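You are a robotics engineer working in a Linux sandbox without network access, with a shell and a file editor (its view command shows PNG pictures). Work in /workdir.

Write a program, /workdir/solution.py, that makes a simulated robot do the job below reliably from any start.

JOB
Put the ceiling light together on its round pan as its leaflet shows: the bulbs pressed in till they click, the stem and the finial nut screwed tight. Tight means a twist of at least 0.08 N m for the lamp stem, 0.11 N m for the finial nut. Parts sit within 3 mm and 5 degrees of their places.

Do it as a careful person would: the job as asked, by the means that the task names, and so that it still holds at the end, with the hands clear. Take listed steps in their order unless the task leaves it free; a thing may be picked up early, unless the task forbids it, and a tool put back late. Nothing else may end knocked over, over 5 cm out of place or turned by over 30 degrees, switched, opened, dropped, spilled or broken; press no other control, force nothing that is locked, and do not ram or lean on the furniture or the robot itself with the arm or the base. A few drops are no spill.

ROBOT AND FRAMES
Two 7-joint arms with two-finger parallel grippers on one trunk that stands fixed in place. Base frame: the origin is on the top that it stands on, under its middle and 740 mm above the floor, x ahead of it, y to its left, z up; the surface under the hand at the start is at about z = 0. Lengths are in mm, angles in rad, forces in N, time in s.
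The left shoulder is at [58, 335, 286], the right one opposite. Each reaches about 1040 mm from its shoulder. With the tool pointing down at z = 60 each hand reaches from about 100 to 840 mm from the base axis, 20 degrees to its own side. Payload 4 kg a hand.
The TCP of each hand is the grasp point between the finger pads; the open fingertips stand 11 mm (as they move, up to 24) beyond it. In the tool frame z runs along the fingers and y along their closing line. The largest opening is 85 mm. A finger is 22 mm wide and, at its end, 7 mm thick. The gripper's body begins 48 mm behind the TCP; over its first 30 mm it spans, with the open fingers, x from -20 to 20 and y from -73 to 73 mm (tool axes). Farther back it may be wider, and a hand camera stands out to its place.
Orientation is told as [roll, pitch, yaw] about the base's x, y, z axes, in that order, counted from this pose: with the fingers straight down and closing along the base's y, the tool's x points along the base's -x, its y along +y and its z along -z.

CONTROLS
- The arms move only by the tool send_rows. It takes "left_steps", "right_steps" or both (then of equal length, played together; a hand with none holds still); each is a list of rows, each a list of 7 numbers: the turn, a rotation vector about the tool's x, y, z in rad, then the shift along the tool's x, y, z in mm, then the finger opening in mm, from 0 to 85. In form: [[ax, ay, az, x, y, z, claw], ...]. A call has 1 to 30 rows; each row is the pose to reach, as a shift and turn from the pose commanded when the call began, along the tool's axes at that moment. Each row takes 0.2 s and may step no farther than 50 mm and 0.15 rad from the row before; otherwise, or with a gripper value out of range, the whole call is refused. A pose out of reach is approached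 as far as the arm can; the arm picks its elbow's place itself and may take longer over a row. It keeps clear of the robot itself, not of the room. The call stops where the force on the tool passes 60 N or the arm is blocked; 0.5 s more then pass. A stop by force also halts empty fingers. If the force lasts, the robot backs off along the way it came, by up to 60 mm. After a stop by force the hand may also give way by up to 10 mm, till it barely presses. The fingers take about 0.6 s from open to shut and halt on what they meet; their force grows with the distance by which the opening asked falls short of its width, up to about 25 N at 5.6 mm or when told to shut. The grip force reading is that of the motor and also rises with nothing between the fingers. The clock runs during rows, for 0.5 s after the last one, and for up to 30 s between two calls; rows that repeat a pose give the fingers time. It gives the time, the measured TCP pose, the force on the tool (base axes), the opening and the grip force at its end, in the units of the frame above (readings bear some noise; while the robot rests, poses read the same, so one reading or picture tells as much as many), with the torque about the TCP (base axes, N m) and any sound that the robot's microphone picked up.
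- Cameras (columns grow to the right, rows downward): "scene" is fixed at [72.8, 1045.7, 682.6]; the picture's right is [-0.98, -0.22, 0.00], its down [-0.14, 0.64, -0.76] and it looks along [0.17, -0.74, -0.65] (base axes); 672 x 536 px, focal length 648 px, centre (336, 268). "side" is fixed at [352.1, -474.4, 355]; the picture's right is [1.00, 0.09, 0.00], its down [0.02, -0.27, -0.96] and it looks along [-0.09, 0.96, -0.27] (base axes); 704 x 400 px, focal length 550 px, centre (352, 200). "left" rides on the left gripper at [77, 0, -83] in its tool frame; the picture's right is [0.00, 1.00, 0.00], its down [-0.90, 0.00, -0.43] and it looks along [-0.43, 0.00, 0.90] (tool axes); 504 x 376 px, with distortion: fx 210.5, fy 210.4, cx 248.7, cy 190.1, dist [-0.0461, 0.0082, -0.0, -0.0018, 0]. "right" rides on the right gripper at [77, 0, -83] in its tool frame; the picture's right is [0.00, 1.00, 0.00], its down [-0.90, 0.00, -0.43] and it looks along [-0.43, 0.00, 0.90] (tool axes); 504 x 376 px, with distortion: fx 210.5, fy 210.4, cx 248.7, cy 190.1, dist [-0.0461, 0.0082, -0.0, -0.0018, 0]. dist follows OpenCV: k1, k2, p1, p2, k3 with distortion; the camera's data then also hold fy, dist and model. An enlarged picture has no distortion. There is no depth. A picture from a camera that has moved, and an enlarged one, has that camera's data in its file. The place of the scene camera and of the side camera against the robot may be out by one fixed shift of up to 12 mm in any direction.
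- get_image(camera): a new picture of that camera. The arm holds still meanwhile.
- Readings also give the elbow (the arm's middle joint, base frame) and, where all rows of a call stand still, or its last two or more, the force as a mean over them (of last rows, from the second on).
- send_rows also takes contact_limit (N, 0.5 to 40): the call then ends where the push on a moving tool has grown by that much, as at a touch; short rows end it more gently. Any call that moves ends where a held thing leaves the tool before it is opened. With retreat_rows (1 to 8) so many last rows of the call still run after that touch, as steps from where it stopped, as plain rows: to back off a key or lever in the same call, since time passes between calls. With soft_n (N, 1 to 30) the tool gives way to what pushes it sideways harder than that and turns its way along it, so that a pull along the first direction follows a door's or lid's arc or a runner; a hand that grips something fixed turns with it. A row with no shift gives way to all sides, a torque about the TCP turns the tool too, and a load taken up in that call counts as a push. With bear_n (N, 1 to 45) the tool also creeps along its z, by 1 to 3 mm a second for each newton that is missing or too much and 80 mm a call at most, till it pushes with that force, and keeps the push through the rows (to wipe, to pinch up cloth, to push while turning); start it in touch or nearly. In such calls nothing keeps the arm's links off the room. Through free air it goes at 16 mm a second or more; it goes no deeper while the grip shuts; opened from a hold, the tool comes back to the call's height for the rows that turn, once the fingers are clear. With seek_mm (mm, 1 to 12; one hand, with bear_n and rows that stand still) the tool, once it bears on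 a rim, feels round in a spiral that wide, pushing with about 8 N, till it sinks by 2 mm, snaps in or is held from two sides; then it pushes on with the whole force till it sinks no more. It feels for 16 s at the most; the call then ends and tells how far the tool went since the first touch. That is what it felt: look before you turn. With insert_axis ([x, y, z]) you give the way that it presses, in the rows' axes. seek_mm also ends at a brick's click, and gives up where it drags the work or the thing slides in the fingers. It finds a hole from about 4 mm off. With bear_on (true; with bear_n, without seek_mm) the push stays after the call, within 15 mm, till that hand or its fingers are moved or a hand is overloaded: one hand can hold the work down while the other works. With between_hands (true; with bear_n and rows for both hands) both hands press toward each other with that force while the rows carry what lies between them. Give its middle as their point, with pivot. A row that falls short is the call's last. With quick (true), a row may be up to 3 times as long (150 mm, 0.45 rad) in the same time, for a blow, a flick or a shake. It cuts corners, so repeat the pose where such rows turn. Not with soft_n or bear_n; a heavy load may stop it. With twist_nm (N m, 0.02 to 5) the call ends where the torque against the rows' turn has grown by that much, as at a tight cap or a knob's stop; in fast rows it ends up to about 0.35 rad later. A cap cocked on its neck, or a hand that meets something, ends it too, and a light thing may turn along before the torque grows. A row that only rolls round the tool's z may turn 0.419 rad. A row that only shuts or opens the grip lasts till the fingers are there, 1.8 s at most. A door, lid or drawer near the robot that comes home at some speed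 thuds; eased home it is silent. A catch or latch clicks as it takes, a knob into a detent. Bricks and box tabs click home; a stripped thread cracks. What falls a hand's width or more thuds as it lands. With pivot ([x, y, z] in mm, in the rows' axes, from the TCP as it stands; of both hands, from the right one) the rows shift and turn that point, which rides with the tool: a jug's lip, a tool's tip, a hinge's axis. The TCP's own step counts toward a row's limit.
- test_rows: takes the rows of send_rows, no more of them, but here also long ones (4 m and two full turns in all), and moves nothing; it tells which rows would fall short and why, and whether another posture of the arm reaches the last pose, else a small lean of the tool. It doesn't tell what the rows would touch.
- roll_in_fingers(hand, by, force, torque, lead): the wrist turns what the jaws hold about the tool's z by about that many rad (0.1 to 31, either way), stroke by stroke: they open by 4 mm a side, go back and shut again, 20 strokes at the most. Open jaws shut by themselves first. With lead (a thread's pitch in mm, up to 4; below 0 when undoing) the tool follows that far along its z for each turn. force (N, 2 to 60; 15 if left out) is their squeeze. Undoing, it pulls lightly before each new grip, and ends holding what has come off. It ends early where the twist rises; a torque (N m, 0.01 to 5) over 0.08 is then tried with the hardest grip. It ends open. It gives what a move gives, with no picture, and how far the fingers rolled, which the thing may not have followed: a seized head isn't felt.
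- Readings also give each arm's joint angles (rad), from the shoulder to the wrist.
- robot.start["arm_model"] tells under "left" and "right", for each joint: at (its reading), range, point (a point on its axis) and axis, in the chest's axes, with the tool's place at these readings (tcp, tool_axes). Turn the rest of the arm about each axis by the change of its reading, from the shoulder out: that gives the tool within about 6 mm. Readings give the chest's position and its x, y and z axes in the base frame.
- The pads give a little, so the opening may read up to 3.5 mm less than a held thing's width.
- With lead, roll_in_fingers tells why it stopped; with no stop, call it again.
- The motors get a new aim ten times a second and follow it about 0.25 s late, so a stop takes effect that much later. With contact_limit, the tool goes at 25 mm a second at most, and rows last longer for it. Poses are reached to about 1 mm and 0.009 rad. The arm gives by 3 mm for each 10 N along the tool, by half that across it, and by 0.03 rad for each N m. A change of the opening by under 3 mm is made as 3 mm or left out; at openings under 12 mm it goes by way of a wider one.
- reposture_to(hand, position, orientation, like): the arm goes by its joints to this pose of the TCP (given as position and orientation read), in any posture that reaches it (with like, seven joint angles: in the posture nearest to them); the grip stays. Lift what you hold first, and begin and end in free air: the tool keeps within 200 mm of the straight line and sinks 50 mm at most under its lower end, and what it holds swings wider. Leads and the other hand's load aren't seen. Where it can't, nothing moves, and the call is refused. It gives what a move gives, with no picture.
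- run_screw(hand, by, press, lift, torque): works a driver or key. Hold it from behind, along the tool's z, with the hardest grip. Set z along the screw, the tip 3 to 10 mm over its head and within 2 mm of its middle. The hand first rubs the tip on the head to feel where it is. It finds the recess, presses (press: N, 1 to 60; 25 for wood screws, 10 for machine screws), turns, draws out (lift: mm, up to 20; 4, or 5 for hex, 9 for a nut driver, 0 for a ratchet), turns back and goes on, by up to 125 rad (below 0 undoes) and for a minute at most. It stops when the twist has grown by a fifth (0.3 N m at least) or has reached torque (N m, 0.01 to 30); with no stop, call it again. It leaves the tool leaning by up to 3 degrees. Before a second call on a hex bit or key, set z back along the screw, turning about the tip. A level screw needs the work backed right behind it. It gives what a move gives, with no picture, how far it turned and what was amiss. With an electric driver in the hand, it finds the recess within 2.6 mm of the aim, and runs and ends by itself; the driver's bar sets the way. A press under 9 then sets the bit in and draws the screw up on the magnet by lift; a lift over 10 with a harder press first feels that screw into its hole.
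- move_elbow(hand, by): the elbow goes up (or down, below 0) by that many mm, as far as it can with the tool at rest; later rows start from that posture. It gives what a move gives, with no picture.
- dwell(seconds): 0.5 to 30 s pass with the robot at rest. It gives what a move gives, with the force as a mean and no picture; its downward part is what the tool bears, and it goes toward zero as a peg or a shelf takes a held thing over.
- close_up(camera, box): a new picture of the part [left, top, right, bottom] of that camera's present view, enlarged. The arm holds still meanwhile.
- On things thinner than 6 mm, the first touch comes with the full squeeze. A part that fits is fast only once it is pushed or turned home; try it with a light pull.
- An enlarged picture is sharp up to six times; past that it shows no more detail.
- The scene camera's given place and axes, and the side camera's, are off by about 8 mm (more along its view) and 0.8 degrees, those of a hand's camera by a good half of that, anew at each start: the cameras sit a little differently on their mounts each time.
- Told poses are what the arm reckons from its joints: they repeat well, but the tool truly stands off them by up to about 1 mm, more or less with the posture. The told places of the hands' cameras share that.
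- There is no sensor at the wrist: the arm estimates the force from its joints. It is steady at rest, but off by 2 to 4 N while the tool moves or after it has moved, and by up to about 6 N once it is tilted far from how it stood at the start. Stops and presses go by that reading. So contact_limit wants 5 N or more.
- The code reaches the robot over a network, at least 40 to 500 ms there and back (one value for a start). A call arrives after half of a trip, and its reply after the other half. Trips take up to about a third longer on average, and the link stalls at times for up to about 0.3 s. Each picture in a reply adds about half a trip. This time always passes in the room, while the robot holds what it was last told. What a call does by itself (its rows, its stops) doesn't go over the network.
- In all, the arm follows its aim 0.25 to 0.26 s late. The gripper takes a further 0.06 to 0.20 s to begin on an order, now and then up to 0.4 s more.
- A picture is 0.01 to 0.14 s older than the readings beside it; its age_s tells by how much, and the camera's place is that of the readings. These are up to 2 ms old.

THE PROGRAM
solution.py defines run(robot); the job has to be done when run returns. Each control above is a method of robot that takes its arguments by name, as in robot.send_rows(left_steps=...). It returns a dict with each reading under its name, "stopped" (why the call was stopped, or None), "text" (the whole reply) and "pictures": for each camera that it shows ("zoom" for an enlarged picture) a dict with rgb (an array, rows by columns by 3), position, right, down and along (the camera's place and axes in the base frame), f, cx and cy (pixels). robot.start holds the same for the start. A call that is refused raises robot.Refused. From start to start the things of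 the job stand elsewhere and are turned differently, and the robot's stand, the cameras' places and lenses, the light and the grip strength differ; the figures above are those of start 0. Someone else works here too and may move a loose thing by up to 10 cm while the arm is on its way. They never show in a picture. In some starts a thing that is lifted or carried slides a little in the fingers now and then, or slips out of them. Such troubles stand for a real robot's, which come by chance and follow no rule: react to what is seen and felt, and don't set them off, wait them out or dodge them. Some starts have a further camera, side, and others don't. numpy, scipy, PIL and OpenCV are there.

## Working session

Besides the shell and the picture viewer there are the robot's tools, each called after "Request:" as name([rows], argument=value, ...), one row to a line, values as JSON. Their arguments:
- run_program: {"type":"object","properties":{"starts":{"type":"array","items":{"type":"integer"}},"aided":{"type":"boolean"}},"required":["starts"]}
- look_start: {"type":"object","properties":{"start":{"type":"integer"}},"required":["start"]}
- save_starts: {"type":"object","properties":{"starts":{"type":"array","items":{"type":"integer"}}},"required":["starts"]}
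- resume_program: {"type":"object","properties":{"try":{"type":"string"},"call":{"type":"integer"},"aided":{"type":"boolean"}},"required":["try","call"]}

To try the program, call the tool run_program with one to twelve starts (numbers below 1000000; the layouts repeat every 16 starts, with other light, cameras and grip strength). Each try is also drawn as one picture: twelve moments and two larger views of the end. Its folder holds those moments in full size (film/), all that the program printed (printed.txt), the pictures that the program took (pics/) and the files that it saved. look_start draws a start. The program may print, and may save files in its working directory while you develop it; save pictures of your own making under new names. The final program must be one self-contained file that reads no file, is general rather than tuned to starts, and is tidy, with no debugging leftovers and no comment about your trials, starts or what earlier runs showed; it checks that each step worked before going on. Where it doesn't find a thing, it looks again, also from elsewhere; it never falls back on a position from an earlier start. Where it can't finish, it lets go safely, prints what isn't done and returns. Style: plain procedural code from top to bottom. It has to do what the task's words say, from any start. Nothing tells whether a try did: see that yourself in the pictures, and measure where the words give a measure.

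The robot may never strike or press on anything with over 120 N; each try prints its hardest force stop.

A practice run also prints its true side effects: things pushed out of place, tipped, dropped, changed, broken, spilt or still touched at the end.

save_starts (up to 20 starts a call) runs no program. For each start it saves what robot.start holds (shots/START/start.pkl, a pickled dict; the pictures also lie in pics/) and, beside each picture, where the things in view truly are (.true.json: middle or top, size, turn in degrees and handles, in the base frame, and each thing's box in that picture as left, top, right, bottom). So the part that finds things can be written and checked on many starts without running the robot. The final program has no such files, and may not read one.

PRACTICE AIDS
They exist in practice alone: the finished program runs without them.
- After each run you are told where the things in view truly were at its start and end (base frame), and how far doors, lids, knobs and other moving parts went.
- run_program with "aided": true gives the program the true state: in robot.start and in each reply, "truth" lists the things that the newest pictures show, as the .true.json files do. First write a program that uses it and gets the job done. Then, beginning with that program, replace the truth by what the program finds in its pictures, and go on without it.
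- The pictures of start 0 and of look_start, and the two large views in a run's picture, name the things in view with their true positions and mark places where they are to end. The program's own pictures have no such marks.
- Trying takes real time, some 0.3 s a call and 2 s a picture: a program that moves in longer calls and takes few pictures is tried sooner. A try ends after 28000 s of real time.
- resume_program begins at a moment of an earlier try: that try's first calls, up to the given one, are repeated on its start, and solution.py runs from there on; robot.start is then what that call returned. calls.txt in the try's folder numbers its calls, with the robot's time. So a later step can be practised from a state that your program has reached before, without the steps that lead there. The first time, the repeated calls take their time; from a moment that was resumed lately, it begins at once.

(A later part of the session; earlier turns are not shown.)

```bash
cd /workdir; cat src/j_run.py src/h_plan.py src/g_world.py
```

```text
# ---------------------------------------------------------------- the job

ORDER = ["reflector", "bulb", "bulb", "bulb", "stem", "dome", "ring", "finial"]
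NAMES = {"stem": "lamp stem", "dome": "dome shade", "ring": "trim ring", "finial": "finial nut"}


def begin(robot):
    take_readings(robot.start)
    for hand in HANDS:
        picture = robot.start["pictures"][hand]
        AIM[hand], CLAW[hand] = told(hand), 85.0
        LENS[hand] = {"size": vec(*picture["rgb"].shape[1::-1]), "centre": vec(picture["cx"], picture["cy"]), "f": picture["f"]}


def back_off(robot):
    """Draws both hands clear of the work and parks them, an empty one first."""
    if len(LOAD) > 1:
        giver = next(iter(LOAD))
        let_go(robot, giver, -60 * AIM[giver][:3, 2])
    for hand in sorted(HANDS, key=lambda hand: hand in LOAD):
        if hand not in LOAD and CLAW[hand] < 1:
            set_claw(robot, hand, 30)
        if AIM[hand][2, 3] < 290:
            away = -AIM[hand][:3, 2] if hand not in LOAD and AIM[hand][2, 3] > 200 else EZ
            play(robot, hand, [within_reach(hand, pose) for pose in straight(AIM[hand], shifted(AIM[hand], 60 * away))])
        park(robot, hand)


def take_stock(robot, setbacks):
    """Backs off and looks at the table anew. A bulb is gripped afresh; a part that keeps giving trouble is put down."""
    back_off(robot)
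    for hand in HANDS:
        if hand not in MOUNT:
            calibrate(robot, hand)
    for hand in list(LOAD):
        if LOAD[hand]["kind"] == "bulb" and not held_across(hand):
            hand_back(robot, hand)
    if LOAD and setbacks % 3 == 0:
        put_down(robot, next(iter(LOAD)))
    shift = 30 * level(2.2 * setbacks) * (setbacks > 0)
    if not LOAD:
        map_table(survey(robot, shift), ORDER[len(FITTED):])
    elif ROOM.get("lost"):
        find_pan(survey(robot, shift))


def work(robot):
    """Does the next thing that the job needs."""
    holder = next(iter(LOAD), None)
    if holder is None:
        hand, spot = pick(robot, ORDER[len(FITTED)])
        if spot is not None:
            put_down(robot, hand, spot)
    elif held_across(holder):
        hand_over(robot, holder)
    else:
        fit_load(robot, holder)


def finish(robot):
    """Leaves the hands empty and clear, and tells what isn't done."""
    for _ in range(3):
        with suppress(Trouble, robot.Refused):
            back_off(robot)
            if not LOAD:
                break
            put_down(robot, next(iter(LOAD)))
    if len(FITTED) < len(ORDER):
        print("Not fitted:", ", ".join(NAMES.get(kind, kind) for kind in ORDER[len(FITTED):]))


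def run(robot):
    begin(robot)
    setbacks, turns, unsure = 0, 0, True
    while len(FITTED) < len(ORDER) and setbacks < 9 and turns < 24 and NOW["t"] < TIME_LIMIT:
        done, turns = len(FITTED), turns + 1
        try:
            if unsure:
                take_stock(robot, setbacks)
            unsure = False
            work(robot)
        except (Trouble, robot.Refused) as trouble:
            print("Setback:", trouble)
            setbacks, unsure = setbacks + 1, True
        if len(FITTED) > done:
            setbacks, turns = 0, 0
    finish(robot)


# ---------------------------------------------------------------- choosing hands, grips and ways

LEANS = (0, 0.12, -0.12, 0.25, -0.25, 0.42, -0.42, 0.62, -0.62)
# Per kind that may lie: its axis's height then, and the places along it for the pads, each with the width there.
LYING = {"bulb": dict(rest=10.5, anchors={21: 21, 32: 21, 44: 21, 54: 21}),
         "finial": dict(rest=12.6, anchors={-2: 23, 12: 26}),
         "stem": dict(rest=9.5, anchors={46: 12})}


def hand_points(width):
    """Points on the gripper, its camera and the wrist, in the tool frame."""
    w, t, points = width / 2, tip_of(width), []
    for low, high in (((-6, w, t - 3), (6, w + 7, t)), ((-11, w, t - 37), (11, w + 7, t - 3)), ((-8, w, t - 42), (8, w + 13, t - 7)),
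                      ((-14, w, t - 56), (14, w + 31, t - 42)), ((-20, 0, -100), (20, 70, -52)), ((-38, 0, -200), (38, 38, -100)),
                      ((-57, 0, -122), (-32, 15, -84)), ((62, 0, -116), (98, 15, -84)), ((35, 0, -175), (78, 48, -135)),
                      ((-50, 0, -360), (50, 50, -200))):
        counts = (vec(*high) - low) / (7 + (t - high[2]) / 8)
        points.append(grid(*[np.linspace(a, b, int(count) + 2) for a, b, count in zip(low, high, counts)]))
    points = np.vstack(points)
    return np.vstack([points, points * vec(1, -1, 1)])


def overlap(heights, poses, points, margins=0):
    """For each pose, how deep the points (lowered by their margins) reach into the heights."""
    spots = points @ poses[:, :3, :3].transpose(0, 2, 1) + poses[:, None, :3, 3]
    return (heights[cells_of(spots)] + margins - spots[..., 2]).max(1)


def strain(hand, poses, rise=45):
    """The cost of each pose for the arm, with a straight way down to it from that much higher."""
    least = np.minimum(ease(hand, poses), ease(hand, shifted(poses, rise * EZ)))
    return np.where(least >= 0, 1.5 * (1 - least) ** 2, np.inf) + 0.05 * abs(lean_and_twist(hand, poses)[1])


def cost(hand, poses, widths, heights, rise=45):
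    """The cost of each pose for the arm, for the room that the opened hand has there and for earlier failures there."""
    flat, widths = poses.reshape(-1, 4, 4), np.broadcast_to(widths, poses.shape[:-2]).ravel()
    total, tight, loose = strain(hand, flat, rise), swollen(heights, 2), swollen(heights, 8)
    for width in np.unique(widths):
        points = hand_points(width + PLAY)
        margins = np.clip(-points[:, 2] / 5, 0, 14)
        for some in np.array_split(np.flatnonzero(np.isfinite(total) & (widths == width)), len(total) // 2000 + 1):
            deep, near = overlap(tight, flat[some], points, margins / 3), overlap(loose, flat[some], points, margins)
            total[some] += np.where(deep > 0, 8 + deep / 2, 0) + np.clip(near / 10, 0, 1.2)
    for missed in MISSED:
        offsets = inverse(missed) @ flat
        total += 3 * ((norm(offsets[:, :3, 3]) < 15) & (abs(offsets[:, 1, 1]) > 0.9))
    return total.reshape(poses.shape[:-2])


def is_lying(pose):
    return abs(pose[2, 2]) < 0.6


def levelled(pose):
    """The pose; if the part lies, rolled so that its x is level."""
    return rolled(pose, np.arctan2(-pose[2, 0], pose[2, 1])) if is_lying(pose) else pose


def upright_grips(kind):
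    """Tool poses in the part's frame for a grip along its axis, what each costs, and the width gripped."""
    grips, part = [], PARTS[kind]
    for lean, side in grid(LEANS[:1 if kind in SCREWED else None], all_round(24)):
        x = np.clip(18 * lean, -7, 7)
        tips = pointing_down((part["floor"] + (11 - abs(x)) * abs(np.sin(lean))) * EZ, side, lean)
        grips.append((tips @ frame(-vec(x, 0, tip_of(part["width"]))), 2.5 * abs(lean), part["width"]))
    return [np.array(column) for column in zip(*grips)]


def lying_grips(kind):
    """The same for a lying part, across it or end to end; the first grip is the one for handing it over."""
    grips, part, length = [], LYING[kind], length_of(kind)
    holds = [(anchor, side, width, 0) for anchor, width in part["anchors"].items() for side in (np.pi, 0)]
    holds += [(length / 2, side, length, 1) for side in (np.pi / 2, -np.pi / 2) if length < 70]
    for anchor, side, width, extra in holds:
        for lean in LEANS:
            tips = pointing_down(vec(anchor, 0, 1.7 - part["rest"] + 9 * abs(np.sin(lean))), side, lean)
            grips.append((inverse(lying(np.zeros(3), 0)) @ backed(tips, tip_of(width)), extra + 2.5 * abs(lean), width))
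    return [np.array(column) for column in zip(*grips)]


def seats(kind):
    """The poses in the pan's frame where the part may go."""
    z = SEATS[kind]["z"] * EZ
    if kind == "bulb":
        free = [socket for socket in SOCKETS if all(norm(socket[:2] - seat[:2, 3]) > 9 for _, seat in FITTED)]
        return np.array([standing(socket + z, yaw) for socket in free for yaw in all_round(2)])
    return np.array([standing(z, yaw) for yaw in all_round(1 if kind == "reflector" else 24)])


def seat_costs(hand, kind, grips, heights):
    """For each seat and each grip, the cost of putting the part there."""
    rise = SEATS[kind]["rise"]
    return cost(hand, ROOM["pan"] @ seats(kind)[:, None] @ grips, PARTS[kind]["width"], heights, rise)


def free_spots(kind, pose, heights):
    """Poses in which the part can be put down on bare table."""
    room = cv2.distanceTransform((heights < 1).astype(np.uint8), cv2.DIST_L2, 5) * CELL
    places = grid(np.arange(180.0, 480, 10), steps(420, 10), [0])
    spare = room[cells_of(places)] - max(radius_of(kind), length_of(kind) / 2 * is_lying(pose))
    best = [np.argmax(np.where(abs(places[:, 1] - y) < 50, np.minimum(spare, 45) - abs(places[:, 0] - 330) / 20, -99))
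            for y in steps(400, 100)]
    places = [places[k] for k in best if spare[k] > 12]
    if is_lying(pose):
        return [backed(lying(place + LYING[kind]["rest"] * EZ, a), length_of(kind) / 2) for place in places for a in all_round(12)]
    return [standing(place, a) for place in places + [pose[:3, 3]] * int(pose[2, 3] < 3) for a in all_round(12)]


def plan(thing):
    """The cost, hand, grip and width for taking the part, and the spot to put it first if it can't be fitted from there."""
    kind, pose, heights = thing["kind"], thing["pose"], heights_without(thing)
    grips, extra, widths = upright_grips(kind)
    onward = np.array([seat_costs(hand, kind, grips, heights).min(0) + extra for hand in HANDS])
    if is_lying(pose):
        (grips, extra, widths), pose = lying_grips(kind), levelled(pose)
        onward = np.where(np.arange(len(grips)) == 0, onward.min(1)[::-1, None], np.inf)
    here = np.array([cost(hand, pose @ grips, widths, heights) for hand in HANDS])
    total, spots = [here + onward], []
    if total[0].min() > 2:
        spots = free_spots(kind, pose, heights)
    if spots:
        there = np.array([cost(hand, np.array(spots)[:, None] @ grips, widths, heights) for hand in HANDS]).transpose(1, 0, 2)
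        total += list(2.5 + here + extra + there + (there + onward).min((1, 2), keepdims=True))
    way, hand, grip = np.unravel_index(np.argmin(total), np.shape(total))
    return np.min(total), HANDS[hand], grips[grip], widths[grip], ([None] + spots)[way]


# ---------------------------------------------------------------- the map of the table

def seen_of(solids, occluders, eye):
    """The edges of the solids (kind, pose) that neither they nor the occluders hide from the eye."""
    edges = np.vstack([placed(pose, PARTS[kind]["outline"](apply(inverse(pose), eye))) for kind, pose in solids])
    for kind, pose in occluders:
        edges = placed(pose, unhidden([placed(inverse(pose), edges)], PARTS[kind]["profile"], apply(inverse(pose), eye)))
    return edges


def lamp_outline(eye):
    return seen_of([("pan", np.eye(4))] + FITTED, FITTED, eye)


def part_points(kind, pose):
    return apply(pose, surface(PARTS[kind]["profile"], 1.5))


def lamp_points():
    return [part_points(kind, ROOM["pan"] @ seat) for kind, seat in [("pan", np.eye(4))] + FITTED]


def leaflet_points(pose):
    points = grid(np.arange(0, 195, 1.5), steps(212, 1.5), [0.0])
    points[:, 2] = np.minimum(265, 5 + 1.755 * points[:, 0])
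    return apply(pose, points)


def trunk_points():
    column = surface([(0, 50), (340, 50)], 1.9)
    return [column + shoulder(hand) * vec(1, 1, 0) for hand in HANDS] + [column]


def raised(heights, solids):
    heights = heights.copy()
    for points in solids:
        np.maximum.at(heights, cells_of(points), points[:, 2])
    return cv2.morphologyEx(heights, cv2.MORPH_CLOSE, np.ones((2, 2)))


def swollen(heights, margin):
    return cv2.dilate(heights, cv2.getStructuringElement(cv2.MORPH_ELLIPSE, [2 * round(margin / CELL) + 1] * 2))


def heights_without(thing=None):
    """The height of what stands on each cell."""
    if "clutter" not in ROOM:
        return np.zeros(PLAN, np.float32)
    return raised(ROOM["clutter"], lamp_points() + [part_points(*other.values()) for other in LOOSE if other is not thing])


def clutter_heights(views, known):
    """Heights of what looks unlike the table from every side and is none of the known solids."""
    for view in views:
        tint, unknown = view["tint"], np.ones(view["colour"].shape[:2], np.uint8)
        for points in known:
            pixels = np.clip(project(view, points[::len(points) // 2000 + 1]), -9999, 9999)
            cv2.fillConvexPoly(unknown, cv2.convexHull(pixels.astype(np.int32)), 0)
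        sharp = cv2.morphologyEx(tint[..., 0], cv2.MORPH_GRADIENT, np.ones((3, 3))) > 0.25
        odd = ((norm(tint[..., 1:] * vec(1, 2)) > 0.25) | (tint[..., 0] < -0.85) | sharp).astype(np.uint8)
        odd, unknown = cv2.morphologyEx(odd, cv2.MORPH_CLOSE, np.ones((9, 9))), cv2.erode(unknown, np.ones((11, 11)))
        view["odd"] = np.dstack([odd * unknown, unknown]).astype(np.float32)
    levels, slices = (2, 8, 14, 20, 27, 35, 45, 60, 80, 100), []
    for z in levels[:-1]:
        odd, unknown = mean_plan(views, z, lambda view: on_plan(view, view["odd"], z)).transpose(2, 0, 1)
        slices.append(odd > 0.85 * unknown + 0.02)
    heights, labels = np.zeros(PLAN, np.float32), cv2.connectedComponents(slices[0].astype(np.uint8))[1]
    for solid, top in zip(np.logical_and.accumulate(slices), levels[1:]):
        narrowed = cv2.erode((slices[0] & ~solid).astype(np.uint8), np.ones((4, 4)))    # a thing ends where it narrows
        heights[solid & ~np.isin(labels, labels[narrowed > 0])] = top
    lightness = mean_plan(views, 0, lambda view: on_plan(view, view["tint"][..., 0], 0))[100:300, :, 0]
    heights[:, np.quantile(lightness, 0.7, axis=0) < -0.5] = 8                          # beyond the table's edge
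    return cv2.erode(heights, np.ones((3, 3)))


def best_finds(kind, views, count, allowed):
    """Up to count good finds of that kind that don't overlap."""
    poses = []
    for pose, score in find(kind, views, allowed):
        if score > PARTS[kind]["score"] and all(norm(middle(kind, pose) - middle(kind, other)) > 19 for other in poses):
            poses.append(pose)
    return poses[:count]


def find_pan(views):
    poses = best_finds("pan", views, 1, np.ones(PLAN, bool))
    if not poses:
        raise Trouble("the pan wasn't seen")
    ROOM.update(pan=at_height(poses[0], ROOM["pan"][2, 3]) if FITTED else poses[0], lost=False)


def map_table(views, wanted):
    """Finds the pan, the wanted parts and whatever else is in the way."""
    find_pan(views)
    fixed, LOOSE[:] = trunk_points() + [leaflet_points(pose) for pose in find_leaflets(views)], []
    for kind in sorted(set(wanted), key=list(PARTS).index):
        taken = [part_points(*thing.values()) for thing in LOOSE if (kind, thing["kind"]) != ("ring", "bulb")]
        allowed = raised(np.zeros(PLAN, np.float32), fixed + taken + lamp_points()[1:]) < (4 if kind == "ring" else 15)
        LOOSE.extend({"kind": kind, "pose": pose} for pose in best_finds(kind, views, wanted.count(kind), allowed))
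    known = fixed + lamp_points() + [part_points(*thing.values()) for thing in LOOSE]
    ROOM["clutter"] = raised(clutter_heights(views, known), fixed)
```

```bash
cd /workdir; cat src/e_parts.py src/f_survey.py
```

```text
# ---------------------------------------------------------------- the parts' shapes
# A part's frame has its z along the part's axis and its origin at the lower end. A profile lists heights and radii.

SOCKETS = [43.1 * level(np.radians(120 * k - 90)) for k in range(3)]
SOCKET_TOP = 29.7
BULB = [(10.8, 10.5), *((53.5 + 7.3 * np.sin(a), 10.5 * np.cos(a)) for a in np.linspace(0, np.pi / 2, 7))]
STEM = [(0, 7.6), (13.8, 7.6), (13.8, 5.95), (61, 5.95), (61, 10.7), (85, 10.7), (85, 3.95), (122.5, 3.95), (122.5, 3), (124.2, 3)]
FINIAL = [(0, 11.4), (11, 11.4), (11, 12.9), (23.6, 12.9), (24.55, 9.9), (28.6, 4.27), (33.25, 5.7), (39.1, 1)]
RING = [(0, 21.1), (7, 21.1)]
PAN = [(0, 100), (19.7, 96.3), (19.7, 56), (SOCKET_TOP, 56)]
REFLECTOR = [(0, 74.45), (2, 74.45), (2, 14.5), (40, 14.5)]
DOME = [(0, 88), (20, 87.6), (40, 85.2), (55, 81), (70, 73), (80, 63.4), (90, 46), (98, 19.6), (117.8, 19.6)]


def flanks(profile, eye, step):
    """Both sides of a turned shape as the eye sees them."""
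    edges = [np.zeros((0, 6))]
    for low, high in zip(np.array(profile), np.array(profile[1:])):
        if high[0] > low[0]:
            count = int(np.ceil(norm(high - low) / step))
            h, r = (low + (np.arange(count)[:, None] + 0.5) / count * (high - low)).T
            slope = (high[1] - low[1]) / (high[0] - low[0])
            cosine = (r - slope * (h - eye[2])) / max(norm(eye[:2]), 1e-6)
            h, r, half = h[abs(cosine) < 1], r[abs(cosine) < 1], np.arccos(cosine[abs(cosine) < 1])
            for a in (heading(eye) + half, heading(eye) - half):
                points = np.column_stack([r * np.cos(a), r * np.sin(a), h])
                outward = np.column_stack([np.cos(a), np.sin(a), 0 * a - slope])
                edges.append(np.hstack([points, unit(np.cross(outward, points - eye))]))
    return np.vstack(edges)


def unhidden(edges, profile, eye):
    """The points of the edges that the turned shape doesn't hide from the eye."""
    outline = np.vstack(edges)
    rays = outline[:, None, :3] + unit(eye - outline[:, :3])[:, None] * np.geomspace(0.6, 150, 32)[:, None]
    radii = np.interp(rays[..., 2], *np.transpose(profile), left=0, right=0)
    return outline[(norm(rays[..., :2]) > radii - 0.2).all(1)]


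def slots_outline(eye):
    return np.vstack([rectangle(socket + SOCKET_TOP * EZ, 14.7, 5.53) for socket in SOCKETS] + [circle(96.3, 19.7, 60)])


def pan_outline(eye):
    return np.vstack([rectangle(socket + SOCKET_TOP * EZ, 21.14, 17.11) for socket in SOCKETS] + [slots_outline(eye)])


def reflector_outline(eye):
    holes = [rectangle(socket + 2 * EZ, 22.84, 18.81) for socket in SOCKETS]
    return np.vstack([circle(74.45, 2, 60), circle(14.5, 40, 20), circle(10.7, 40, 20), *holes])


def blade_outline(eye):
    """The edges of a bulb's chamfered blade on those of its faces that are turned to the eye."""
    corners = np.array([[1, 1], [-1, 1], [-1, -1], [1, -1]]) / 2
    tiers = np.array([np.column_stack([corners * size, np.full(4, z)])
                      for size, z in (((11.8, 2.35), 0), ((13.9, 4.75), 2.9), ((13.9, 4.75), 10.8))])
    after = np.roll(tiers, -1, 1)
    front = (np.cross(after - tiers, np.roll(tiers, -1, 0) - tiers) * (eye - tiers)).sum(-1) > 0
    edges = []
    for k in range(4):
        edges += [(tiers[0, k], after[0, k], 7 - 5 * (k % 2), front[0, k] or eye[2] < 0),
                  (tiers[2, k], after[2, k], 5 - 3 * (k % 2), front[1, k]),
                  *((tiers[j, k], tiers[j + 1, k], 3 + 2 * j, front[j, k] or front[j, k - 1]) for j in (0, 1))]
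    return np.vstack([line(a, b, count * int(seen)) for a, b, count, seen in edges])


def crown_outline(eye):
    """The silhouette of a bulb's rounded end, which is half of a flattened ball."""
    ball = frame(53.5 * EZ, np.diag([10.5, 10.5, 7.3]))
    toward = apply(inverse(ball), eye)
    rim = circle(np.sqrt(1 - 1 / dot(toward, toward)), 1 / norm(toward), 40)
    rim = placed(ball @ frame(np.zeros(3), turn(swing(EZ, toward))), rim)
    return rim[rim[:, 2] > 53.5]


def bulb_outline(eye):
    edges = [flanks(BULB[:2], eye, 2), crown_outline(eye), circle(10.5, 10.8, 24), circle(10.5, 26.3, 24), blade_outline(eye)]
    return unhidden(edges, BULB, eye)


def stem_outline(eye):
    """From near by, the sides of the hexagon and of the knurl are left out: they change as the stem turns."""
    sides = [STEM] if norm(eye) > 300 else [STEM[2:4], STEM[6:8]]
    rims = [circle(STEM[k][1], STEM[k][0], count) for k, count in ((0, 16), (2, 16), (5, 30), (6, 12), (9, 16))]
    return unhidden([flanks(side, eye, 3) for side in sides] + rims, STEM, eye)


def finial_outline(eye):
    sides = [FINIAL] if norm(eye) > 250 else [FINIAL[:2], FINIAL[5:]]
    rims = [circle(FINIAL[k][1], FINIAL[k][0], count) for k, count in ((0, 40), (3, 24), (4, 16), (6, 20))]
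    return unhidden([flanks(side, eye, 1.2) for side in sides] + rims, FINIAL, eye)


def ring_outline(eye):
    return unhidden([circle(21.1, 0), circle(21.1, 7), circle(4.77, 7, 16)], RING, eye)


def dome_outline(eye):
    return unhidden([circle(19.6, 117.8), circle(5.54, 117.8, 20), circle(88, 0)], DOME, eye)


def leaflet_outline(eye):
    """The sloping sides of a leaflet on its stand, whose origin is the middle of its foot."""
    return np.vstack([line((0, y, 0), (110, y, 190), 30) for y in (-210, 210)] + [line((0, -210, 0), (0, 210, 0), 20)])


# Per kind: its outline and profile, and the least score of a find; gripped upright, its width and how far down the tips go.
PARTS = {"pan": dict(outline=pan_outline, profile=PAN, score=0.36),
         "reflector": dict(outline=reflector_outline, profile=REFLECTOR, score=0.4, width=29, floor=23.5),
         "dome": dict(outline=dome_outline, profile=DOME, score=0.45, width=39, floor=100),
         "stem": dict(outline=stem_outline, profile=STEM, score=0.3, width=22.5, floor=62),
         "bulb": dict(outline=bulb_outline, profile=[(0, 7), (10.8, 7), *BULB], score=0.3, width=21, floor=34),
         "finial": dict(outline=finial_outline, profile=FINIAL, score=0.33, width=26, floor=11.5),
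         "ring": dict(outline=ring_outline, profile=RING, score=0.33, width=42, floor=1)}

# Per kind, heights in the pan's frame: where it comes to rest when set down, above which it can't touch anything, and
# where it waits while the camera looks at the lamp, how far aside. Further, how far above its seat the hand has to
# reach, by how much it may stay above its seat, and how far apart the tries are when it doesn't go in.
SEATS = {"reflector": dict(z=8, entry=34, look=100, aside=140, rise=45, high=3.5, slack=0.8),
         "bulb": dict(z=18.8, entry=34, look=62, aside=0, rise=45, high=8, slack=0.6),
         "stem": dict(z=20, entry=52, look=80, aside=0, rise=60, high=3.5, slack=0.8),
         "dome": dict(z=8, entry=52, look=170, aside=210, rise=150, high=3.5, slack=1.1),
         "ring": dict(z=126, entry=145, look=200, aside=0, rise=60, high=6, slack=0.7),
         "finial": dict(z=139, entry=145, look=175, aside=0, rise=36, high=3.5, slack=0.7)}

# Per kind that is screwed on: the twist to tighten it with, and its height in the pan's frame then.
SCREWED = {"stem": dict(torque=0.15, z=16), "finial": dict(torque=0.18, z=134)}


def length_of(kind):
    return PARTS[kind]["profile"][-1][0]


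def radius_of(kind):
    return max(radius for _, radius in PARTS[kind]["profile"])


def middle(kind, pose):
    return apply(pose, length_of(kind) / 2 * EZ)


def surface(profile, step):
    """Points all over a turned shape."""
    corners = np.array([(profile[0][0], 0), *profile, (profile[-1][0], 0)], float)
    rings = np.vstack([np.linspace(a, b, int(norm(b - a) / step) + 2) for a, b in zip(corners, corners[1:])])
    return np.vstack([circle(r, h, int(6.3 * r / step) + 4)[:, :3] for h, r in rings])


def lying(position, toward):
    """The pose of a part that lies with its axis along the heading."""
    return frame(position, np.array([np.cross(EZ, level(toward)), EZ, level(toward)]).T)


def standing(position, yaw=0.0):
    return frame(position, turn(EZ * yaw))


def rolled(pose, angle):
    return pose @ frame(np.zeros(3), turn(EZ * angle))


def tip_of(width):
    """How far the fingertips stand beyond the TCP."""
    return 24.2 - 13 * ((width / 2 - 5) / 37.5) ** 2


# ---------------------------------------------------------------- finding things on the table
# The plan is a grid of cells on the table: its rows run along x, its columns along y.

CELL = 2.0
CORNER = np.array([-100.0, -960.0])
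PLAN = (460, 1000)


def plan_to_pixels(view, z):
    cells = [[0, CELL, CORNER[0]], [CELL, 0, CORNER[1]], [0, 0, z], [0, 0, 1]]
    lens = [[view["f"], 0, view["centre"][0]], [0, view["f"], view["centre"][1]], [0, 0, 1]]
    return lens @ inverse(view["camera"])[:3] @ cells


def on_plan(view, image, z):
    return cv2.warpPerspective(image, plan_to_pixels(view, z), PLAN[::-1], flags=cv2.WARP_INVERSE_MAP | cv2.INTER_LINEAR)


def cells_of(points):
    cells = np.clip(np.rint((points[..., :2] - CORNER) / CELL).astype(int), 0, np.array(PLAN) - 1)
    return cells[..., 0], cells[..., 1]


def mean_plan(views, z, layer_of):
    """The mean over the views of layer_of(the view's colours and tints as they fall on the plan at height z)."""
    total, count = 0, np.zeros(PLAN, np.float32)
    for view in views:
        seen = cv2.erode(on_plan(view, np.ones(view["colour"].shape[:2], np.uint8), z), np.ones((5, 5)))
        total = total + np.atleast_3d(layer_of(view)) * seen[..., None]
        count += seen
    return total / np.maximum(count, 1)[..., None]


def add_tints(views):
    """Tells of each pixel how much lighter, warmer and greener than the table it is."""
    for hand in {view["hand"] for view in views}:
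        own = [view for view in views if view["hand"] == hand]
        logs = np.log(np.vstack([view["colour"][::6, ::6].reshape(-1, 3) for view in own]) + 4)
        table = np.median(logs[logs.mean(1) > np.quantile(logs.mean(1), 0.4)], 0)
        for view in own:
            view["tint"] = cv2.transform(np.log(view["colour"] + 4) - table,
                                         np.array([[1 / 3, 1 / 3, 1 / 3], [1, 0, -1], [-0.6, 1, -0.4]]))


def edge_plan(views, z):
    return mean_plan(views, z, lambda view: edge_directions(on_plan(view, view["colour"], z)))


def match_plan(edges, outline):
    """Per cell, how well the plan's edges agree with a level outline about it."""
    half = np.ceil(abs(outline[:, :2]).max(0) / CELL).astype(int) + 4
    kernel = np.zeros((*(2 * half + 1), 2), np.float32)
    angle = 2 * np.arctan2(-outline[:, 4], outline[:, 3])
    np.add.at(kernel, tuple((np.rint(outline[:, :2] / CELL).astype(int) + half).T), np.stack([np.cos(angle), np.sin(angle)], 1))
    kernel = cv2.GaussianBlur(kernel, (0, 0), 0.8) / len(outline)
    return sum(cv2.filter2D(edges[..., k], -1, kernel[..., k], borderType=cv2.BORDER_CONSTANT) for k in (0, 1))


def blob_plan(layer, radius):
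    """Per cell, how much a round patch about it stands out from its surroundings."""
    return cv2.GaussianBlur(layer, (0, 0), 0.6 * radius / CELL) - cv2.GaussianBlur(layer, (0, 0), 1.8 * radius / CELL)


def peaks(score, count, gap):
    """The places of the highest scores, a gap apart."""
    score, places = score.copy(), []
    for _ in range(count):
        row, column = np.unravel_index(score.argmax(), PLAN)
        places.append(vec(*(CORNER + CELL * vec(row, column)), 0))
        cv2.circle(score, (int(column), int(row)), int(gap / CELL), float(score.min()), -1)
    return places


def views_of(views, point, count=6):
    """The views that show the point, the nearest first."""
    showing = [view for view in views if inside(view, project(view, point), 12)]
    return sorted(showing, key=lambda view: norm(view["camera"][:3, 3] - point))[:count]


def all_round(count):
    return np.arange(count) * 2 * np.pi / count


def hints(kind, views):
    """Per cell, a sign of a part of that kind; and the ways in which it may rest with that sign at the origin."""
    if kind == "bulb":
        tint = mean_plan(views, 12, lambda view: np.clip(on_plan(view, view["tint"], 12), -0.8, 0.8))
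        return blob_plan(0.5 * tint[..., 0] + tint[..., 1] + 3 * tint[..., 2], 12), \
            [lying(10.5 * EZ, a) @ frame(-43 * EZ) for a in all_round(24)]
    if kind == "finial":
        tint = mean_plan(views, 12, lambda view: np.clip(on_plan(view, view["tint"], 12), -1.2, 0))
        return blob_plan(-tint[..., 0], 14), [lying(12.6 * EZ, a) @ frame(-15 * EZ) for a in all_round(24)] + [np.eye(4)]
    z, radius, foot, turns = {"pan": (19.7, 96.3, 0, 90), "reflector": (2, 74.45, 0, 72), "dome": (118, 19.6, 0, 1),
                              "ring": (7, 21.1, 0, 1), "stem": (91, 10.7, 6, 1)}[kind]
    return match_plan(edge_plan(views, z), circle(radius, 0, 400)), [standing(foot * EZ, a) for a in all_round(turns)]


def right_colour(kind, pose, views):
    """Bulbs are pale yellow, the stem is steel, the ring and the nut are dark bronze."""
    radius, z, low, high = {"bulb": (4, 43, (-0.3, -1, 0), (9, 0.7, 1)), "stem": (3, 68, (-9, -1, -1), (9, 0.5, 0.08)),
                            "finial": (5, 14, (-9, 0.03, -1), (-0.25, 0.55, 0.08)),
                            "ring": (17, 7, (-9, 0.03, -1), (-0.25, 0.55, 0.08))}.get(kind, (0, 0, -9, 9))
    spots = apply(pose, circle(radius, z, 12)[:, :3])
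    tint = np.median(np.vstack([sample(view["tint"], project(view, spots)) for view in views]), 0)
    return ((low < tint) & (tint < high)).all()


def find(kind, views, allowed):
    """Poses where a part of that kind seems to rest, each with a score, the likeliest first."""
    signs, poses = hints(kind, views)
    outline_of, found = lamp_outline if kind == "pan" else PARTS[kind]["outline"], []
    for place in peaks(np.where(allowed, signs, signs.min()), 3 if len(poses) > 30 else 10, 20):
        near = views_of(views, place + poses[0][2, 3] * EZ + (kind in ("dome", "stem")) * 80 * EZ)
        if near:
            pose, _ = search_part(near, outline_of, [shifted(pose, place) for pose in poses],
                                  grid(steps(4, 2), steps(4, 2), [0, 4, 8]), 2.0)
            upright = pose[2, 2] > 0.7
            about = frame(pose[:3, 3]) if upright else pose @ frame(25 * EZ)
            spin = (0, 0, 0.05) if upright else (0.1, 0.1, 0)
            pose, _ = fit_part(near, outline_of, pose, about, (3, 3, 3), spin, (4, 3, 2))
            if right_colour(kind, pose, near):
                found.append(search_part(near, outline_of, [pose], np.zeros((1, 3)), 1.0))
    return sorted(found, key=lambda item: -item[1])


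def find_leaflets(views):
    edges, yaws, found = edge_plan(views, 0), steps(0.12, 0.015), []
    foot = line((0, -210, 0), (0, 210, 0), 400)
    scores = np.array([match_plan(edges, placed(standing(np.zeros(3), yaw), foot)) for yaw in yaws])
    for place in peaks(scores.max(0), 16, 60):
        pose = standing(place, yaws[scores[(slice(None), *cells_of(place))].argmax()])
        near = [view for view in views if inside(view, project(view, placed(pose, foot)[::20, :3])).any()]
        found.append(search_part(near, leaflet_outline, [pose], grid(steps(4, 2), steps(60, 2), [0]) @ pose[:3, :3].T, 1.5))
    return [pose for pose, score in found
            if score > 0.57 and all(score >= rival or norm(pose[:3, 3] - other[:3, 3]) > 300 for other, rival in found)]
```

```bash
cd /workdir; cat src/c_vision.py src/d_calib.py; cat exp/trace.py exp/resume.py; cat dev/env.py
```

```text
# ---------------------------------------------------------------- pictures

def project(view, points):
    seen = apply(inverse(view["camera"]), points)
    return view["centre"] + view["f"] * seen[..., :2] / np.maximum(seen[..., 2:], 1.0)


def sample(image, pixels):
    """The image's values at the pixels, 0 outside it."""
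    flat = np.clip(pixels, -9, 9999).reshape(-1, 2).astype(np.float32)
    grid = np.resize(flat, (len(flat) // 1024 + 1, 1024, 2))
    values = cv2.remap(image, grid, None, cv2.INTER_LINEAR).reshape(-1, *image.shape[2:])
    return values[:len(flat)].reshape(pixels.shape[:-1] + image.shape[2:])


def inside(view, pixels, border=2):
    return ((pixels > border) & (pixels < vec(*view["colour"].shape[1::-1]) - 1 - border)).all(-1)


def as_view(picture, hand):
    """A picture with its true camera pose, and the tool's pose as it was taken."""
    left, _, right = np.linalg.svd(np.array([picture["right"], picture["down"], picture["along"]]).T)
    tool = frame(picture["position"], left @ right) @ inverse(CAMERA)
    colour = cv2.GaussianBlur(picture["rgb"].astype(np.float32), (0, 0), 0.8)
    return {"hand": hand, "tool": tool, "camera": tool @ MOUNT.get(hand, CAMERA), "colour": colour,
            "f": picture["f"], "centre": vec(picture["cx"], picture["cy"]) - 0.5}


def picture_of(robot, hand, box):
    """An enlarged picture; it tells the tool's pose more exactly than the readings do."""
    view = as_view(robot.close_up(camera=hand, box=[float(edge) for edge in box])["pictures"]["zoom"], hand)
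    AIM[hand] = view["tool"]
    return view


def look(robot, hand, point, span):
    """An enlarged picture that shows about span mm around the point."""
    seen = apply(inverse(told(hand) @ MOUNT[hand]), point)
    flat, size, f = seen[:2] / max(seen[2], 1), LENS[hand]["size"], LENS[hand]["f"]
    half = size / 2 * np.clip(f * span / max(seen[2], 1) / size[1], 1 / 6, 1)
    middle = np.clip(LENS[hand]["centre"] + f * flat * (1 - 0.04 * min(flat @ flat, 2)), half, size - half)
    return picture_of(robot, hand, [*(middle - half), *(middle + half)])


# ---------------------------------------------------------------- fitting outlines to pictures
# An outline is an array of rows: a point on an edge, and the edge's direction there.

def line(a, b, count=6):
    s = (np.arange(count)[:, None] + 0.5) / count
    a, b = vec(*a), vec(*b)
    return np.hstack([a + s * (b - a), np.tile(unit(b - a), (count, 1))])


def circle(radius, z, count=36):
    a = np.arange(count) * 2 * np.pi / count
    zero = np.zeros(count)
    return np.column_stack([radius * np.cos(a), radius * np.sin(a), zero + z, -np.sin(a), np.cos(a), zero])


def rectangle(centre, length, width, count=5):
    corners = vec(*centre) + np.array([[1, 1, 0], [-1, 1, 0], [-1, -1, 0], [1, -1, 0]]) * vec(length, width, 0) / 2
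    sides = zip(corners, np.roll(corners, -1, 0))
    return np.vstack([line(0.92 * a + 0.08 * b, 0.08 * a + 0.92 * b, count) for a, b in sides])


def placed(pose, outline):
    return np.hstack([apply(pose, outline[:, :3]), outline[:, 3:] @ pose[:3, :3].T])


def traced(view, outline):
    """The outline's pixels and the directions across it."""
    pixels = project(view, outline[..., :3])
    along = unit(project(view, outline[..., :3] + 0.1 * outline[..., 3:]) - pixels)
    return pixels, along[..., ::-1] * vec(-1, 1)


def edge_directions(colour):
    """Per pixel, the edge's direction as a doubled angle; sharp edges count alike whatever their contrast."""
    gx, gy = (cv2.Sobel(np.sqrt(colour + 4), cv2.CV_32F, *order) / 4 for order in ((1, 0), (0, 1)))
    xx, yy, xy = (cv2.transform(product, np.full((1, 3), 1 / 3)) for product in (gx * gx, gy * gy, gx * gy))
    return np.dstack([xx - yy, 2 * xy]) / (xx + yy + 0.04)[..., None]


def edge_score(view, outlines, blur):
    """For each outline, the number of its points that agree with the picture's edges."""
    if ("edges", blur) not in view:
        view["edges", blur] = cv2.GaussianBlur(edge_directions(view["colour"]), (0, 0), blur) * max(1.0, 0.6 * blur)
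    pixels, normal = traced(view, outlines)
    field = sample(view["edges", blur], pixels)
    agreement = field[..., 0] * (normal[..., 0] ** 2 - normal[..., 1] ** 2) + field[..., 1] * 2 * normal.prod(-1)
    return np.minimum(agreement, 1.0).sum(-1)


def steps(limit, step):
    return np.arange(-limit, limit + step / 2, step)


def grid(*axes):
    return np.stack(np.meshgrid(*axes, indexing="ij"), -1).reshape(-1, len(axes))


def seen_outline(outline_of, pose, view):
    return placed(pose, outline_of(apply(inverse(pose), view["camera"][:3, 3])))


def search_part(views, outline_of, poses, shifts, blur=2.0):
    """The best of the poses at the best of the shifts (on the base's axes), and its score."""
    parts = np.array_split(np.hstack([shifts, 0 * shifts])[:, None], len(shifts) // 1500 + 1)
    scores = np.zeros((len(poses), len(shifts)))
    for row, pose in zip(scores, poses):
        visible = 0
        for view in views:
            outline = seen_outline(outline_of, pose, view)
            outline = outline[inside(view, project(view, outline[:, :3]))]
            row += np.concatenate([edge_score(view, outline + part, blur) for part in parts])
            visible += len(outline)
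        row /= max(visible, 30)
    which, where = np.unravel_index(scores.argmax(), scores.shape)
    return shifted(poses[which], shifts[where]), scores.max()


def nearest_edges(view, outline, reach):
    """For each point of the outline, the clearest edge within reach (pixels) across it."""
    pixels, normal = traced(view, outline)
    offsets = steps(reach + 1, 0.5)
    across_edge = pixels[:, None] + offsets[:, None] * normal[:, None]
    along = (normal[:, ::-1] * vec(-1, 1))[:, None]
    profile = sum(sample(view["colour"], across_edge + k * along) for k in (-2, -1, 0, 1, 2)) / 5
    slope = norm(profile[:, 2:] - profile[:, :-2]) / np.sqrt(3)
    low, mid, high = slope[:, :-2], slope[:, 1:-1], slope[:, 2:]
    peaks = np.sqrt(mid) * (mid >= low) * (mid >= high) * np.exp(-0.5 * (offsets[2:-2] / reach) ** 2)
    at = np.arange(len(pixels)), peaks.argmax(1)
    offset = offsets[2:-2][at[1]] + 0.25 * (low[at] - high[at]) / np.minimum(low[at] - 2 * mid[at] + high[at], -1e-6)
    found = (peaks[at] > 0.9) & inside(view, across_edge[:, 0]) & inside(view, across_edge[:, -1])
    return pixels + offset[:, None] * normal, normal, found * np.minimum(1.0, mid[at] / 4)


def fit_part(views, outline_of, pose, about, shift, spin, reaches=(8, 5, 3, 2)):
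    """The pose near the given one that lays the outline on the pictures' edges, and the share that then lies on one.
    Shift and spin tell how far it is likely to be off, on the axes of the frame `about`."""
    spread, best = np.maximum(vec(*shift, *spin), 1e-5), np.zeros(6)

    def motion(x):
        return about @ frame(x[:3], turn(x[3:])) @ inverse(about)

    for reach in reaches:
        outlines = [seen_outline(outline_of, motion(best) @ pose, view) for view in views]
        edges = [nearest_edges(view, outline, reach) for view, outline in zip(views, outlines)]
        weight, undo = np.concatenate([edge[2] for edge in edges]), inverse(motion(best))

        def gaps(x):
            step = motion(x) @ undo
            return np.concatenate([((project(view, apply(step, outline[:, :3])) - pixels) * normal).sum(1)
                                   for view, outline, (pixels, normal, _) in zip(views, outlines, edges)])

        best = least_squares(lambda x: np.append(gaps(x) * weight, x / spread), best,
                             loss="cauchy", f_scale=reach / 4, x_scale=spread, max_nfev=12).x
    return motion(best) @ pose, np.mean((abs(gaps(best)) < 1.0) & (weight > 0.2))



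# ---------------------------------------------------------------- the hand cameras' true mounts

def gripper_outline():
    """Edges of the open pads and of the palm, in the tool frame."""
    edges = []
    for s in (1, -1):
        edges += [line((-10.8, s * 42.84, -24), (-10.8, s * 42.84, 3), 12),
                  line((-6, s * 42.84, 11.2), (6, s * 42.84, 11.2), 6),
                  line((11.36, s * 44.33, -25), (11.36, s * 44.33, 5), 12),
                  line((11.36, s * 49.4, -25), (11.36, s * 49.4, 5), 12),
                  line((11.36, s * 45.3, -26.48), (11.36, s * 49, -26.48), 4),
                  line((10, s * 45.3, 9.59), (10, s * 48.8, 9.59), 4),
                  line((10.93, s * 8.5, -48.8), (10.93, s * 14.7, -48.8), 8),
                  line((10.93, s * 15.39, -49.3), (10.93, s * 15.39, -51.1), 5),
                  line((10.93, s * 7.07, -49.01), (10.93, s * 0.8, -50.7), 8)]
    return np.vstack(edges)


def gripper_pictures(robot, hand):
    centre, f = LENS[hand]["centre"], LENS[hand]["f"]
    boxes = [(-0.85, 0.05, -0.08, 0.62), (0.06, 0.05, 0.83, 0.62), (-0.4, 0.31, 0.37, 0.88)]
    return [picture_of(robot, hand, np.tile(centre, 2) + f * vec(*box)) for box in boxes]


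def measure_mount(hand, views):
    """Sets MOUNT from pictures of the hand's own open fingers; tells whether they fitted."""
    edges, views, pose = gripper_outline(), [dict(view, camera=CAMERA) for view in views], np.eye(4)
    for step, count, blur in ((1.5, 10, 5.0), (0.5, 4, 2.5)):
        pose = search_part(views, lambda eye: edges, [pose], grid(*[steps(count * step, step)] * 3), blur)[0]
    pose, share = fit_part(views, lambda eye: edges, pose, CAMERA, (5, 5, 5), (0.01, 0.01, 0.01), (8, 6, 4, 3, 2))
    if share > 0.22:
        MOUNT[hand] = inverse(pose) @ CAMERA
    return hand in MOUNT




# ======== tracing for practice runs
import pickle, time, traceback, copy
OUT = open('log.txt', 'a', buffering=1); LOG = []; CALLS = [0]; DEPTH = []; T0 = time.time()
def log(*a): print(*a, file=OUT)
def P(pose): return f"{np.round(pose[:3, 3], 1).tolist()} {np.round(np.degrees(rotvec(pose[:3, :3])), 1).tolist()}"
class Spy:
    def __init__(self, robot): self.robot = robot; self.start = robot.start
    def __getattr__(self, name):
        fn = getattr(self.robot, name)
        if not callable(fn) or name == 'Refused': return fn
        def call(**kw):
            CALLS[0] += 1
            if CALLS[0] > 2000 or time.time() - T0 > 5400: raise RuntimeError('watchdog')
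            try: r = fn(**kw)
            except self.robot.Refused as e: log(f'!! REFUSED #{CALLS[0]} {name}: {e}'); raise
            if name != 'close_up':
                h = kw.get('hand') or ('left' if 'left_steps' in kw else 'right')
                extra = {k: v for k, v in r.items() if not k.startswith(('left_', 'right_', 'left joints', 'right joints', 'chest', 'truth', 'pictures', 'text', 'stopped')) and k != 't'}
                opt = {k: v for k, v in kw.items() if k in ('contact_limit', 'bear_n', 'seek_mm')}
                log(f"   #{CALLS[0]} {r['t']} {name[:4]}{opt or ''} {h[0]} {r[h + '_position']} {np.round(r[h + '_orientation'], 2).tolist()} w{r[h + '_width']} F{r[h + '_ft_force']} q3 {r[h + '_joint angles'][2]:.1f} q7 {r[h + '_joint angles'][6]:.1f}", (r['stopped'] or '').replace('; the commanded pose now lies on the row\'s line, as far along as the tool got', '').replace('the force on the tool changed by as much as was asked', 'touch'), extra or '')
            return r
        return call
_as_view = as_view
def as_view(picture, hand): return dict(_as_view(picture, hand), picture=picture, call=CALLS[0])
_fit_part = fit_part
def fit_part(views, outline_of, pose, *a, **k):
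    out, share = _fit_part(views, outline_of, pose, *a, **k)
    if DEPTH and DEPTH[-1] in ('sight_part', 'sight_load', 'sight_lamp', 'hand_over', 'hand_back', 'hover'):
        name = f"f{views[-1]['call']:03d}_{len(LOG):03d}_{DEPTH[-1]}"; v = views[-1]
        im = np.ascontiguousarray(v['picture']['rgb'].copy())
        for u in project(v, seen_outline(outline_of, out, v)[:, :3]):
            if abs(u).max() < 5000: cv2.circle(im, tuple(np.round(u).astype(int)), 1, (255, 0, 0), -1)
        cv2.imwrite(name + '.jpg', im[..., ::-1])
        LOG.append(dict(name=name, pics=[v['picture'] for v in views], hand=v['hand'], mount=MOUNT[v['hand']], start=pose, pose=out, share=share, tools={h: told(h) for h in HANDS}, load=copy.deepcopy(LOAD), fitted=list(FITTED), pan=ROOM['pan']))
        log(f"      fit {name} share {share:.2f} {P(out)} moved {np.round(out[:3, 3] - pose[:3, 3], 1).tolist()}")
    return out, share
def state(): return copy.deepcopy(dict(AIM=AIM, CLAW=CLAW, MOUNT=MOUNT, LENS=LENS, LOAD=LOAD, LOOSE=LOOSE, MISSED=MISSED, FITTED=FITTED, ROOM=ROOM))
STATES = {}
def traced_call(name):
    fn = globals()[name]
    def call(*a, **k):
        words = [x for x in a if isinstance(x, str)]
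        if name in ('pick', 'hand_over', 'fit_load', 'put_down', 'take_stock', 'hand_back'): log(f"== {name} {words} after call {CALLS[0]}"); STATES[CALLS[0]] = state()
        DEPTH.append(name); t0 = time.process_time()
        try: out = fn(*a, **k)
        except Trouble as e:
            if not getattr(e, 'told', 0): log(f"!! TROUBLE in {name}: {e}"); e.told = 1
            raise
        finally: DEPTH.pop()
        if name == 'plan': log(f"   plan {a[0]['kind']} {P(a[0]['pose'])}: cost {out[0]:.2f} {out[1]} width {out[3]} spot {None if out[4] is None else np.round(out[4][:2, 3])}")
        if name == 'measure_mount': log('   mount', words, out, P(inverse(CAMERA) @ MOUNT.get(a[0], CAMERA)))
        if name == 'map_table': log('   MAP pan', P(ROOM['pan']), *[f"\n      {t['kind']} {np.round(middle(*t.values()), 1).tolist()}" for t in LOOSE])
        if name == 'sight_load': log('      rel', P(LOAD[a[1]]['pose']))
        if name == 'survey':
            SURVEYS.append([dict(pic=v['picture'], hand=v['hand'], mount=MOUNT[v['hand']]) for v in out])
        return out
    globals()[name] = call
SURVEYS = []
TIME_LIMIT = 2800
_feel = feel
def feel(robot, hand, goal, limit=6):
    out = _feel(robot, hand, goal, limit)
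    if DEPTH and DEPTH[-1] == 'set_on_lamp': log(f"   high {LOAD[hand]['kind']} {out - 9:.1f}")
    return out
for _n in ('pick', 'hand_over', 'fit_load', 'put_down', 'plan', 'measure_mount', 'map_table', 'sight_part', 'sight_load', 'sight_lamp', 'set_on_lamp', 'survey', 'take_stock', 'find_pan', 'hover', 'hand_back', 'check_seated', 'screw_tight'):
    if _n in globals(): traced_call(_n)
_run = run
def run(robot):
    try: _run(Spy(robot))
    except Exception: log(traceback.format_exc()); print('CRASH', traceback.format_exc()[-300:])
    finally: pickle.dump(dict(fits=LOG, states=STATES, surveys=SURVEYS), open('log.pkl', 'wb'))


def restore(robot, run_name, call):
    S = pickle.load(open(f'/workdir/runs/{run_name}/log.pkl', 'rb'))['states'][call]
    take_readings(robot.start); CALLS[0] = call
    for k, v in S.items():
        g = globals()[k]
        if isinstance(g, dict): g.clear(); g.update(v)
        else: g[:] = v
import glob, pickle, json, sys, os
import numpy as np
np.set_printoptions(suppress=True, linewidth=200, precision=2)
for _f in sorted(glob.glob('/workdir/src/*.py')): exec(compile(open(_f).read(), _f, 'exec'))
for _h in HANDS: MOUNT[_h] = CAMERA.copy()
def loadlog(run): return {e['name']: e for e in pickle.load(open(f'/workdir/runs/{run}/log.pkl', 'rb'))}
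def V(e, mount=None):
    h = e['hand']; m = e['mount'] if mount is None else mount
    MOUNT[h] = m if m.shape == (4, 4) else CAMERA
    return as_view(e['pic'], h)
def overlay(v, outline=None, k=1, col=(255, 0, 0), im=None, gain=1.0):
    if im is None: im = cv2.resize(np.clip(v['colour'] * gain, 0, 255).astype(np.uint8), None, fx=k, fy=k, interpolation=cv2.INTER_CUBIC)
    if outline is not None:
        for u in project(v, outline[:, :3]):
            if np.isfinite(u).all() and abs(u).max() < 5000: cv2.circle(im, tuple(np.round((u + .5) * k - .5).astype(int)), 1, col, -1)
    return im
def sheet(ims, cols, name='a', scale=1):
    h = max(i.shape[0] for i in ims); w = max(i.shape[1] for i in ims); M = np.zeros(((len(ims) + cols - 1) // cols * h, cols * w, 3), np.uint8)
    for k, i in enumerate(ims): M[k // cols * h:k // cols * h + i.shape[0], k % cols * w:k % cols * w + i.shape[1]] = i
    cv2.imwrite(f'/workdir/view/{name}.png', cv2.resize(M, None, fx=scale, fy=scale, interpolation=cv2.INTER_AREA)[..., ::-1])
def truth_of(n):
    out = {}
    for f in glob.glob(f'/workdir/shots/{n % 16}/pics/*.true.json'):
        for t in json.load(open(f))['things']: out[(t['name'], tuple(t['centre']))] = t
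    return list(out.values())
SURVEY = {n % 16: f'019_start{n}' for n in (16, 17, 18, 20, 21, 23)}
SURVEY.update({n % 16: f'020_start{n}' for n in (19, 22, 24, 25, 26, 27, 28, 29, 30, 31)})
def survey_of(n): return [V(e) for k, e in loadlog(SURVEY[n]).items() if k[0] == 's']
def P(pose): return np.round(pose[:3, 3], 2).tolist(), np.round(np.degrees(rotvec(pose[:3, :3])), 2).tolist()
def PO(p, r): return frame(vec(*p), turn(np.radians(r)))
def unroll(v, pose, h0, h1, R, k=10, gain=1.0, gamma=1.0):
    """picture in (h, signed silhouette radius) coordinates"""
    eye = apply(inverse(pose), v['camera'][:3, 3]); a = heading(eye)
    hh, rr = np.meshgrid(np.arange(h0, h1, 1 / k), np.arange(-R, R, 1 / k))
    ang = a + np.sign(rr) * np.arccos(np.clip(abs(rr) / norm(eye[:2]), 0, 1))
    pts = np.stack([abs(rr) * np.cos(ang), abs(rr) * np.sin(ang), hh], -1)
    im = np.ascontiguousarray((255 * np.clip(sample(v['colour'], project(v, apply(pose, pts))) * gain / 255, 0, 1) ** gamma).astype(np.uint8))
    for h in range(int(np.ceil(h0 / 5) * 5), int(h1), 5):
        cv2.putText(im, str(h), (int((h - h0) * k) - 6, 12), 0, .35, (255, 255, 0), 1)
        for r in range(-int(R // 5 * 5), int(R), 5): cv2.circle(im, (int((h - h0) * k), int((r + R) * k)), 1, (255, 0, 0), -1)
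    return im
def fits_of(run): return {e['name'][:8]: e for e in pickle.load(open(f'/workdir/runs/{run}/log.pkl', 'rb'))['fits']}
def VS(e):
    MOUNT[e['hand']] = e['mount']; return [as_view(p, e['hand']) for p in e['pics']]
```

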